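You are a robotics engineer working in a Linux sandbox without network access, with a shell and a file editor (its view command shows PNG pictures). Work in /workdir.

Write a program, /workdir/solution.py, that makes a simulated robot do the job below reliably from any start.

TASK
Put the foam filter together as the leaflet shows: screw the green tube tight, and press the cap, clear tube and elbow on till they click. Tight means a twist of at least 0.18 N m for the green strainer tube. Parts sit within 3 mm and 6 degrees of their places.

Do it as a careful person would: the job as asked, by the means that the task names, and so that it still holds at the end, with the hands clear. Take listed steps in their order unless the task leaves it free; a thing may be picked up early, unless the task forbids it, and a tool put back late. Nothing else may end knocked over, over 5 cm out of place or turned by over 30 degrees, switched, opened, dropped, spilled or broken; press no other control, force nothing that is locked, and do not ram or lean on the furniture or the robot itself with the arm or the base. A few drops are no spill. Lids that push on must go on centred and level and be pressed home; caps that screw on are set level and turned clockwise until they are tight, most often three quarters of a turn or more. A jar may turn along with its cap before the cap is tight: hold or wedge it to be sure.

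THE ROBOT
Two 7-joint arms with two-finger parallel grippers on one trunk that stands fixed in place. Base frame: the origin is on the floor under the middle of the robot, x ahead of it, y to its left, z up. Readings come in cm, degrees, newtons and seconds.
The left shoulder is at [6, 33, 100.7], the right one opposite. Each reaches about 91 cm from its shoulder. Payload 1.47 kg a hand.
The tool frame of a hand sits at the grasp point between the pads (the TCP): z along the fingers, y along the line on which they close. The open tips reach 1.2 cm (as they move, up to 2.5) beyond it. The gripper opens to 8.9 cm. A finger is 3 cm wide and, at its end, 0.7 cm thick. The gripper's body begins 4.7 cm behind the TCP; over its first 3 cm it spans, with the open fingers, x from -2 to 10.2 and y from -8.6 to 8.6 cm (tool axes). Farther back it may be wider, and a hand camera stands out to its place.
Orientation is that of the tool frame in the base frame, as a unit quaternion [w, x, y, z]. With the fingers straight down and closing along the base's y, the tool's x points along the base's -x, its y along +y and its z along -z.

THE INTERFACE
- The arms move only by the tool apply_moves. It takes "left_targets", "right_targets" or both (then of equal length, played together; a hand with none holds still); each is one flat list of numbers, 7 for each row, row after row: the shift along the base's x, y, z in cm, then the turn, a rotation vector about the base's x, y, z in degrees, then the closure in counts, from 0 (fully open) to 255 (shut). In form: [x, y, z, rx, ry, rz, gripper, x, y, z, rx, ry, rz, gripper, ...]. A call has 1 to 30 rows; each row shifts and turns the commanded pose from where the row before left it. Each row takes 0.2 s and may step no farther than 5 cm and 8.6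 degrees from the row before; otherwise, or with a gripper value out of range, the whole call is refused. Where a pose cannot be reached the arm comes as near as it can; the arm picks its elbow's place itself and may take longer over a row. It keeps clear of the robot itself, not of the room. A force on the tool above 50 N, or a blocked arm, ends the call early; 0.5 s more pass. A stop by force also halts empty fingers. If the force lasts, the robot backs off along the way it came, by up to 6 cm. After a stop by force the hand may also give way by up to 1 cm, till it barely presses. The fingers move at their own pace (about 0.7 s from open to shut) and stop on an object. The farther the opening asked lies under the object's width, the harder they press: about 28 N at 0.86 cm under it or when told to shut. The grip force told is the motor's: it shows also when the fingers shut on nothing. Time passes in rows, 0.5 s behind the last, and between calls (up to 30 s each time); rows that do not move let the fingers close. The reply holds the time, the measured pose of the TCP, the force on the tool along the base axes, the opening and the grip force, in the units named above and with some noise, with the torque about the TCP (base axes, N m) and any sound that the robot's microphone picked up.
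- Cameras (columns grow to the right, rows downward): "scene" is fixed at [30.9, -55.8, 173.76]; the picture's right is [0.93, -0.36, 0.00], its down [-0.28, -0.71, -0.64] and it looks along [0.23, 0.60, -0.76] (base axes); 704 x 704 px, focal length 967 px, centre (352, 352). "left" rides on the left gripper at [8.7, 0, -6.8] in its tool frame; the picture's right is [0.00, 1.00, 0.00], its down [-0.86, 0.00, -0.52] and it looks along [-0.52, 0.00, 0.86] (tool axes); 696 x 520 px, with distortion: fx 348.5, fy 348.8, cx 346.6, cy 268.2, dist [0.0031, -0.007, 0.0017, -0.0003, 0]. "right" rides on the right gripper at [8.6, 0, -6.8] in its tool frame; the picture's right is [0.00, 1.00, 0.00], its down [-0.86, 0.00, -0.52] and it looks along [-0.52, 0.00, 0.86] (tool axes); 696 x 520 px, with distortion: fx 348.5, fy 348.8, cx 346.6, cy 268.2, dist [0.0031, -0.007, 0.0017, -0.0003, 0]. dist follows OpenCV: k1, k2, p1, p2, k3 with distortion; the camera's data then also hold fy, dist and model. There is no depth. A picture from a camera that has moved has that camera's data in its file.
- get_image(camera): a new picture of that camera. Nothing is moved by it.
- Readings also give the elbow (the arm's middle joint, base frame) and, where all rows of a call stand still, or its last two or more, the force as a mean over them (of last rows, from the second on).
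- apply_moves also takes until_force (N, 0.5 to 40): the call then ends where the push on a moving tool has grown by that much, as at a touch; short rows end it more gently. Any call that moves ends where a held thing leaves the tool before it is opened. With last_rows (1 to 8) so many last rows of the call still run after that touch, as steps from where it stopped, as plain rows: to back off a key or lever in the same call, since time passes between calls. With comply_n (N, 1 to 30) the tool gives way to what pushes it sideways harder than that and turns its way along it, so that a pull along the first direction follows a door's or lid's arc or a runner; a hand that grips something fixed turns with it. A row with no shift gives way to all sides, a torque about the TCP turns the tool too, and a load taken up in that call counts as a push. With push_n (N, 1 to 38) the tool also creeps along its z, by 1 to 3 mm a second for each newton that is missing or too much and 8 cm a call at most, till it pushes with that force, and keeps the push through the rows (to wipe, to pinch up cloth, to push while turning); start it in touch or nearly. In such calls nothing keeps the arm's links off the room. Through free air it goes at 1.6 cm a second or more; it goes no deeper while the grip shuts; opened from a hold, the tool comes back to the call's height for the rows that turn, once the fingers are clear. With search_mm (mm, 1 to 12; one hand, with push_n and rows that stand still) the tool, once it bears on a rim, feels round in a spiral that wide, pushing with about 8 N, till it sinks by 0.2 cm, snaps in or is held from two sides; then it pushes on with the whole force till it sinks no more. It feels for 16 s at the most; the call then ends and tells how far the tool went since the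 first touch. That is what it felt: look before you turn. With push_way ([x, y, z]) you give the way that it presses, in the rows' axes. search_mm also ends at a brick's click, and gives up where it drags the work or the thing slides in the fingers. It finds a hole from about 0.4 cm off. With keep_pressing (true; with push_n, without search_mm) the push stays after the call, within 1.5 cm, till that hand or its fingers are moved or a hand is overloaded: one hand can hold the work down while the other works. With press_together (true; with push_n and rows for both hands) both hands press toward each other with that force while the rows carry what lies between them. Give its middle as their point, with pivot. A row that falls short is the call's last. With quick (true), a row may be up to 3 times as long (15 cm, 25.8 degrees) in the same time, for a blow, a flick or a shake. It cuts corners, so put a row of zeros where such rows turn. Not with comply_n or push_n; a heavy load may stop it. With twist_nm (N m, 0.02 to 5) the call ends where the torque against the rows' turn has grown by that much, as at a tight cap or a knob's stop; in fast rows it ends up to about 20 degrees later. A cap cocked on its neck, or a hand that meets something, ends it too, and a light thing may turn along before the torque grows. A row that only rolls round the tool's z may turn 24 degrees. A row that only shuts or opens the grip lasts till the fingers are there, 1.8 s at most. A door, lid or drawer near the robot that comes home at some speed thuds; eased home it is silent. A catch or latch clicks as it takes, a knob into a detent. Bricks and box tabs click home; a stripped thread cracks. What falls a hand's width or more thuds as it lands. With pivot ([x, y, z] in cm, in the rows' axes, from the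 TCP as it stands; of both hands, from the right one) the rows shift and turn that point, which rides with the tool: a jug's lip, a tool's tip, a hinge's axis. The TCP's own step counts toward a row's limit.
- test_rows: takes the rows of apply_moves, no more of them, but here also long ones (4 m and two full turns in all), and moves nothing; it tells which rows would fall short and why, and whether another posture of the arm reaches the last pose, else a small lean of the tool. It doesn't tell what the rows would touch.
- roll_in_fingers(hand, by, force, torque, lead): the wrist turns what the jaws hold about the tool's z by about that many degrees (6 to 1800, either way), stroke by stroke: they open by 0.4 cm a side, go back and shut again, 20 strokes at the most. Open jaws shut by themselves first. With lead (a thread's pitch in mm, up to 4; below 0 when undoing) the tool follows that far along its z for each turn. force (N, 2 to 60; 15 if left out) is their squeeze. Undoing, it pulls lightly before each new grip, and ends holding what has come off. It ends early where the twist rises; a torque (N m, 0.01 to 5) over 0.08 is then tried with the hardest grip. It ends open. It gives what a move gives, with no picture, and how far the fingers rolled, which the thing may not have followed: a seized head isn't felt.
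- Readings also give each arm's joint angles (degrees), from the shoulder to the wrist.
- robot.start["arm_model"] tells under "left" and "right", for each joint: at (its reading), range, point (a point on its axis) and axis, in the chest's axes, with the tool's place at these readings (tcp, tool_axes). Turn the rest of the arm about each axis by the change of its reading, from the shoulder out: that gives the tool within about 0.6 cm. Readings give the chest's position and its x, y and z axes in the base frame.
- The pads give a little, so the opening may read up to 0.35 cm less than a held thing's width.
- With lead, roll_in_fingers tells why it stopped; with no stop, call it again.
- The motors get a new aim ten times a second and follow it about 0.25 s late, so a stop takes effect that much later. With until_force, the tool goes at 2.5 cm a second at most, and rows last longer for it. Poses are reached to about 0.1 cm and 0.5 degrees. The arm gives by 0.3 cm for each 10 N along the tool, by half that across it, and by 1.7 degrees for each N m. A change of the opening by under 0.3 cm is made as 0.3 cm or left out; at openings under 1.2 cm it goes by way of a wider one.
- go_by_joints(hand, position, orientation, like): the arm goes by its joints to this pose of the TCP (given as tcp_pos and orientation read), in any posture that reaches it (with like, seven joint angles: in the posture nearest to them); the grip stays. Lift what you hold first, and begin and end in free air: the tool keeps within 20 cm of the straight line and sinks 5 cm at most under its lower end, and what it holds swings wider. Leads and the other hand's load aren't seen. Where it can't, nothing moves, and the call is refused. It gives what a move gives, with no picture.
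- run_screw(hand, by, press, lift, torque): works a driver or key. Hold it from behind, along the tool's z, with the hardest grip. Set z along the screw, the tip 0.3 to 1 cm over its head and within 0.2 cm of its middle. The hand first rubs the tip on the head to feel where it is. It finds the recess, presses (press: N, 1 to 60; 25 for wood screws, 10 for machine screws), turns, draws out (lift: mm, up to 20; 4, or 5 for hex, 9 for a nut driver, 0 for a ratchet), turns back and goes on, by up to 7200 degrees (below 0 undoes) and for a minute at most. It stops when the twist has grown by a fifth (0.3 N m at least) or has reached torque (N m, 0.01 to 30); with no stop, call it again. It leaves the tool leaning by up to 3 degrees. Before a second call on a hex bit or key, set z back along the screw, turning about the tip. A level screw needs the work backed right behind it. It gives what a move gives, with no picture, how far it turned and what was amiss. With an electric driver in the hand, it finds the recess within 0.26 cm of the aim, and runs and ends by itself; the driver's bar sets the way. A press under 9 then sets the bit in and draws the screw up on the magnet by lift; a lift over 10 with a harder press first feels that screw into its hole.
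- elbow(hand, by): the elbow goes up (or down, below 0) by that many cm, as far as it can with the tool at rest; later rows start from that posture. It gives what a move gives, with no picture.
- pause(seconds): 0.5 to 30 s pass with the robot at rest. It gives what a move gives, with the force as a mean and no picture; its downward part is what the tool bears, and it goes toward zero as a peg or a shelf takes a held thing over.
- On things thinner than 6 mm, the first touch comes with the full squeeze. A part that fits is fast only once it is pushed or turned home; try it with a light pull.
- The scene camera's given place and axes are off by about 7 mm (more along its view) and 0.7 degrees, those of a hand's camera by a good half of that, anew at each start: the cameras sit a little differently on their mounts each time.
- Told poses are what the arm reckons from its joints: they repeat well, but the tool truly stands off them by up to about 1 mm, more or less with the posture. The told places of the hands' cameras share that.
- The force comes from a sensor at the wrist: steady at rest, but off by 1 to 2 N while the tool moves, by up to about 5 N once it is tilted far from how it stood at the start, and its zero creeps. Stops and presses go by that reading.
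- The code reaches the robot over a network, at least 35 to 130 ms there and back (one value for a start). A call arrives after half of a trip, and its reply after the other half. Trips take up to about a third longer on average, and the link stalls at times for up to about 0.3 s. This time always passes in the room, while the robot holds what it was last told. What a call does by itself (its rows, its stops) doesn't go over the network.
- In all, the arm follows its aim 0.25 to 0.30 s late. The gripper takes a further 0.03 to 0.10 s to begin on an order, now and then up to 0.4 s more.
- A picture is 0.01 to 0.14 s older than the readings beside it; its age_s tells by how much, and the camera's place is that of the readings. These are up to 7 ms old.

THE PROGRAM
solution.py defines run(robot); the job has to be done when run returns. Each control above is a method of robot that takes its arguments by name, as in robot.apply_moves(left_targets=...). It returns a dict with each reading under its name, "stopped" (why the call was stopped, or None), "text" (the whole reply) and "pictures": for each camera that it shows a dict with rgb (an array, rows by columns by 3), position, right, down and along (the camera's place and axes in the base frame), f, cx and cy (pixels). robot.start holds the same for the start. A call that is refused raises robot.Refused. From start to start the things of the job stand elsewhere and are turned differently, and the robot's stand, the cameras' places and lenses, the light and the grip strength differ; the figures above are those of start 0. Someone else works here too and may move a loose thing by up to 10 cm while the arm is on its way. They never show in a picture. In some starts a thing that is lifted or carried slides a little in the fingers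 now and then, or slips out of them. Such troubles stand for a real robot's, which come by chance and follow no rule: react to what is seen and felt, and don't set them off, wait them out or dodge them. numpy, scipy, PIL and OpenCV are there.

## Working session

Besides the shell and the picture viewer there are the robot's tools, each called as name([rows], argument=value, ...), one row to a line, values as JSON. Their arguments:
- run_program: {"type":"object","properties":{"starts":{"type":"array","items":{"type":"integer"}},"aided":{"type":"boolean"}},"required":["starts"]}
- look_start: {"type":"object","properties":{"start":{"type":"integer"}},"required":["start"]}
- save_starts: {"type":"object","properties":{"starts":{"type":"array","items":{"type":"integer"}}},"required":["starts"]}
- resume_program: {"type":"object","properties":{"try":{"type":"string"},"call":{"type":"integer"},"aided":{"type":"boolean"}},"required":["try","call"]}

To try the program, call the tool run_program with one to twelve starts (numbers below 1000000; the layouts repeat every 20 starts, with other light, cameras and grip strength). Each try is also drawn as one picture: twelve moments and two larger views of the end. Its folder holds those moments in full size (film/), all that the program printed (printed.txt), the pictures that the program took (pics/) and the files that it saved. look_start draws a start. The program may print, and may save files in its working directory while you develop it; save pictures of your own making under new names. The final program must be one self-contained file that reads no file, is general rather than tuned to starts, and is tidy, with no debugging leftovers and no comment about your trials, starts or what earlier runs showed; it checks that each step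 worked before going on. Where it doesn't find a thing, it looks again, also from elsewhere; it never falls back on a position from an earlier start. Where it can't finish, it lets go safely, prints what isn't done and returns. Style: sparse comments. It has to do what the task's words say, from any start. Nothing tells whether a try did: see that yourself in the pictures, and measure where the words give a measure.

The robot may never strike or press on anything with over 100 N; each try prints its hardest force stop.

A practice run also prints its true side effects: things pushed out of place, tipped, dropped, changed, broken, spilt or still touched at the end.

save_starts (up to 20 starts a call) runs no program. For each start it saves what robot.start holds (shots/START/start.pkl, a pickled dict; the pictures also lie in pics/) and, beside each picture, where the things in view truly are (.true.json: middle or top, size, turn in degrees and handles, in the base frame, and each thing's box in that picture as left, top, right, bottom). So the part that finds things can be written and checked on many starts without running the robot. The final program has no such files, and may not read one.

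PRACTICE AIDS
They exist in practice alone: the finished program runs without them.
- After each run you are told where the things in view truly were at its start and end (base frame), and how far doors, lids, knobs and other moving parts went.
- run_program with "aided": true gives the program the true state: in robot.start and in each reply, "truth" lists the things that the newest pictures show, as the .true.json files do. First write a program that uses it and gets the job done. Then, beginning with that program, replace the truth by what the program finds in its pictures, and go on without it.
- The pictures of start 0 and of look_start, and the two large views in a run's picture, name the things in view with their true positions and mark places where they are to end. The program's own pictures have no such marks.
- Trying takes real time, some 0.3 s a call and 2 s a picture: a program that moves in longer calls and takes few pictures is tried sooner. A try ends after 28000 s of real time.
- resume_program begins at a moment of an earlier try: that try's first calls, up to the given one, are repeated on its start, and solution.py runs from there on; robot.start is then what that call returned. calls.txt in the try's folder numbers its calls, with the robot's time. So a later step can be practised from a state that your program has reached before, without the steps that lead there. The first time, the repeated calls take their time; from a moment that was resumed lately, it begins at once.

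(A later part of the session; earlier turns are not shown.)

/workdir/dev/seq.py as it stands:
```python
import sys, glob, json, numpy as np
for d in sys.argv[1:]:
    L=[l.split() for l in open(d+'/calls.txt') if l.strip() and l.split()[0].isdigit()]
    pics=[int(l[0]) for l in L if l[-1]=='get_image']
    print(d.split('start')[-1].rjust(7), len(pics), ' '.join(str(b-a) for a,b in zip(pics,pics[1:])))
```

View /tmp/m.png

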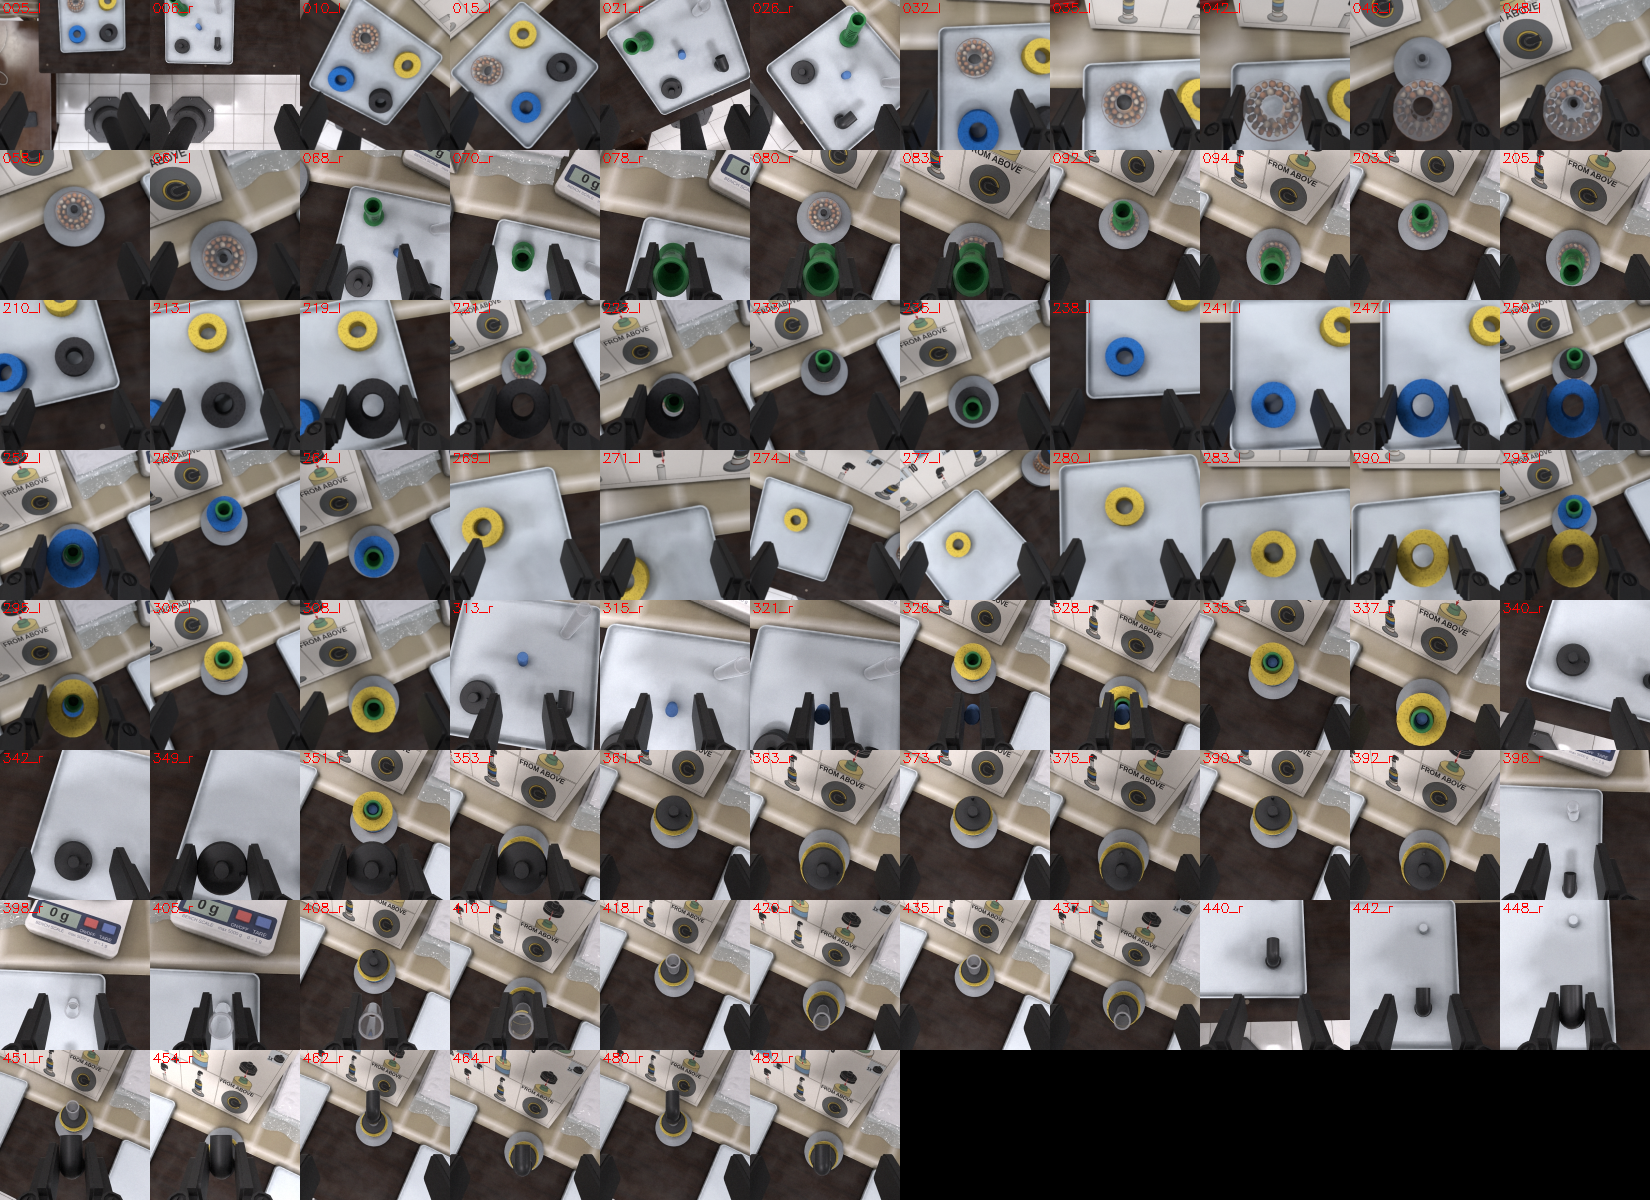

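```bash
cd /workdir && python - <<'E'
import glob,cv2,numpy as np
rows=[]
for d,a,o in (('024_start30614',13,4),('024_start62237',13,4),('024_start86701',13,4),('024_start13580',22,2),('021_start210',22,2),('021_start205',36,2)):
    fs=sorted(glob.glob(f'/workdir/runs/{d}/pics/*.png'))[3:]
    ims=[]
    for f in [fs[o]]+fs[a:a+7]:
        im=cv2.resize(cv2.imread(f)[20:520,98:598],(210,210),interpolation=cv2.INTER_AREA); cv2.putText(im,d.split('start')[1]+' '+f.split('/')[-1][:5],(2,12),0,.45,(0,0,255)); ims.append(im)
    rows.append(np.hstack(ims))
cv2.imwrite('/tmp/m.png',np.vstack(rows))
E
python dev/seq.py runs/017_*
```

```text
    112 84 1 3 4 5 5 5 2 7 7 4 3 2 6 3 2 8 2 4 2 6 2 2 11 2 84 2 3 2 6 2 2 10 2 3 2 6 3 2 9 2 3 2 6 2 2 9 2 5 2 6 3 2 11 2 6 2 6 3 2 12 2 9 2 15 2 6 2 6 3 2 16 2 13 2 6 2 6 3 2 10 2 18 2
    113 83 1 4 4 5 5 5 2 3 4 2 2 6 3 2 8 2 5 2 6 2 2 8 2 78 3 5 2 6 2 2 9 2 3 2 6 3 2 9 2 3 2 6 2 2 9 2 5 2 6 2 2 7 2 3 2 6 2 2 8 2 10 2 15 2 3 2 6 3 2 8 2 15 2 3 2 6 3 2 9 2 14 2
    114 83 1 3 5 5 4 5 2 3 4 2 2 6 2 2 8 2 5 2 6 3 2 11 2 78 2 6 2 6 2 2 10 2 3 2 6 3 2 12 2 3 2 6 2 2 10 2 5 2 6 3 2 7 2 3 2 6 2 2 9 2 10 2 14 2 3 2 6 3 2 8 2 14 2 3 2 6 3 2 10 2 14 2
    115 79 1 3 4 5 5 5 2 6 3 2 9 2 4 2 6 2 2 8 2 78 2 6 2 6 3 2 10 2 3 2 6 3 2 9 2 4 2 6 3 2 10 2 5 2 6 2 2 7 2 3 2 6 2 2 8 2 10 2 13 2 3 2 6 3 2 12 2 15 2 3 2 6 3 2 8 2 14 2
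    116 79 1 4 5 5 5 4 2 6 2 2 8 2 6 2 6 2 2 8 2 77 2 6 3 6 2 2 10 2 3 2 6 3 2 10 2 2 2 6 3 2 10 2 5 2 6 4 2 7 2 3 2 6 2 2 8 2 10 2 14 2 3 2 6 3 2 8 2 14 2 3 2 6 3 2 12 2 14 2
    117 79 1 3 4 5 4 5 2 6 3 2 8 2 5 2 6 2 3 8 2 84 2 3 2 6 2 2 9 2 4 2 6 3 2 12 2 3 2 6 2 2 9 2 5 2 6 3 2 7 2 3 2 6 3 2 8 2 13 2 15 2 4 2 6 4 2 12 2 13 2 4 2 6 3 2 8 2 15 2
    118 83 1 3 4 5 5 4 2 3 3 2 2 6 3 2 8 2 7 2 6 2 2 13 2 82 2 3 2 6 2 2 10 2 3 2 6 3 2 10 2 3 2 6 2 2 10 2 6 2 6 3 2 10 2 5 2 6 3 2 12 2 9 2 14 2 5 2 6 3 2 11 2 13 2 6 2 6 3 2 14 2 19 2
    119 83 1 3 4 5 4 5 2 6 3 2 8 2 5 2 3 3 2 2 6 3 2 11 2 79 2 6 2 6 2 2 10 2 3 2 6 3 2 9 2 4 2 6 2 2 9 2 6 2 6 2 2 7 2 3 2 6 2 2 8 2 9 2 16 2 3 2 6 3 2 8 2 13 2 4 2 6 3 2 8 2 14 2
    120 84 1 3 4 5 4 5 2 7 8 3 2 3 6 3 2 8 2 2 2 6 3 2 8 2 84 2 3 2 6 2 2 9 2 3 2 6 3 2 9 2 3 2 6 2 2 10 2 4 2 6 3 2 7 2 4 2 6 3 2 8 2 9 2 13 2 6 2 6 3 3 16 2 15 2 6 2 6 4 2 15 2 17 2
    128 83 1 4 5 5 5 5 2 6 3 2 8 2 5 2 3 3 2 2 6 3 2 8 2 78 2 6 2 6 2 2 10 2 3 2 6 3 2 11 2 3 2 6 2 2 9 2 5 2 6 3 2 7 2 4 2 6 3 2 8 2 9 2 13 2 3 2 6 3 2 8 2 14 2 3 2 6 3 2 9 2 14 2
```

View /tmp/m.png

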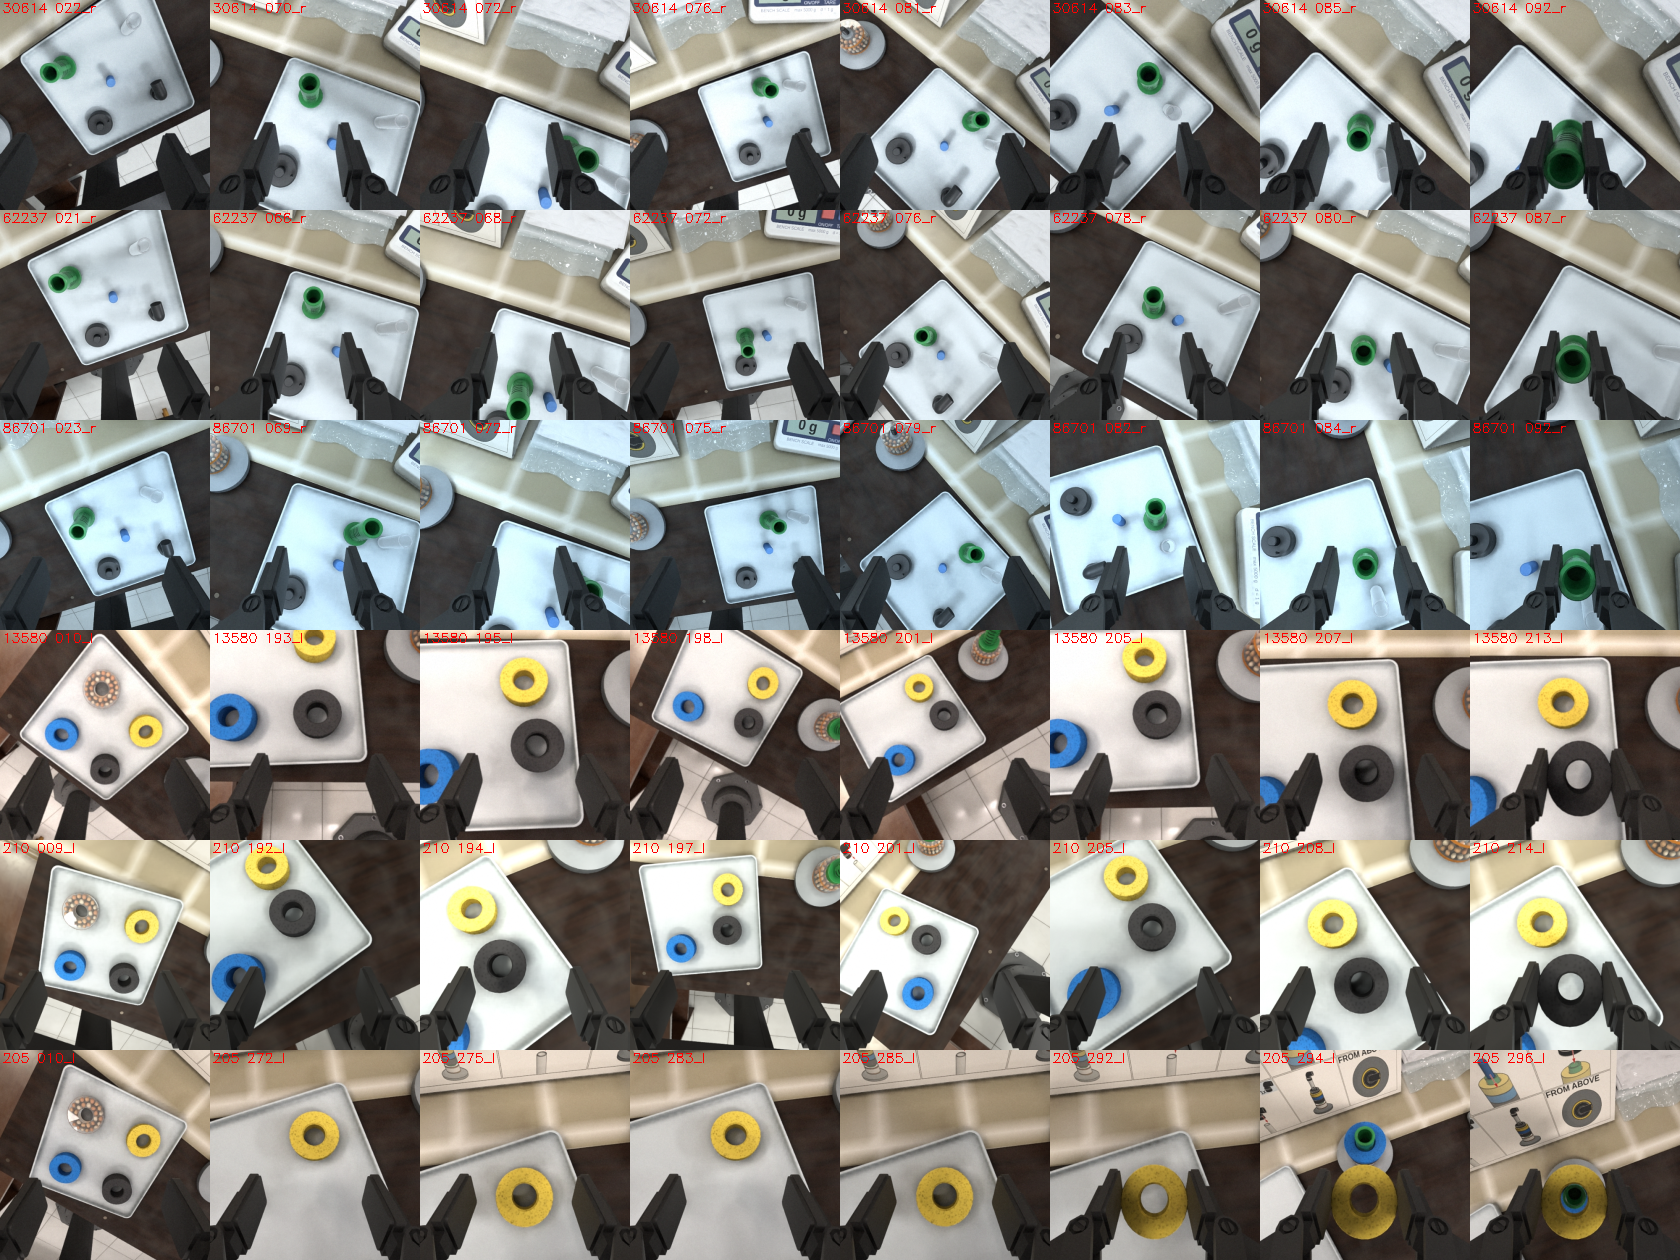

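```bash
cd /workdir && md5sum solution.py runs/024_start9942/solution.py runs/021_start201/solution.py runs/017_start112/solution.py && python -m py_compile solution.py && grep -nE "open\(|pickle|imread|imwrite|truth|np\.load|np\.save" solution.py; grep -n "print(" solution.py
```

```text
febbfe86e905211943689d6304dfb4d7  solution.py
febbfe86e905211943689d6304dfb4d7  runs/024_start9942/solution.py
febbfe86e905211943689d6304dfb4d7  runs/021_start201/solution.py
febbfe86e905211943689d6304dfb4d7  runs/017_start112/solution.py
1294:                print(f'Trying again: {trouble}.')
1306:        print('The filter is put together.')
1308:        print(f'Giving up: {trouble}. Not done:', ', '.join(step.name for step in to_do))
1312:        print(f'The hands are not parked: {trouble}.')
```

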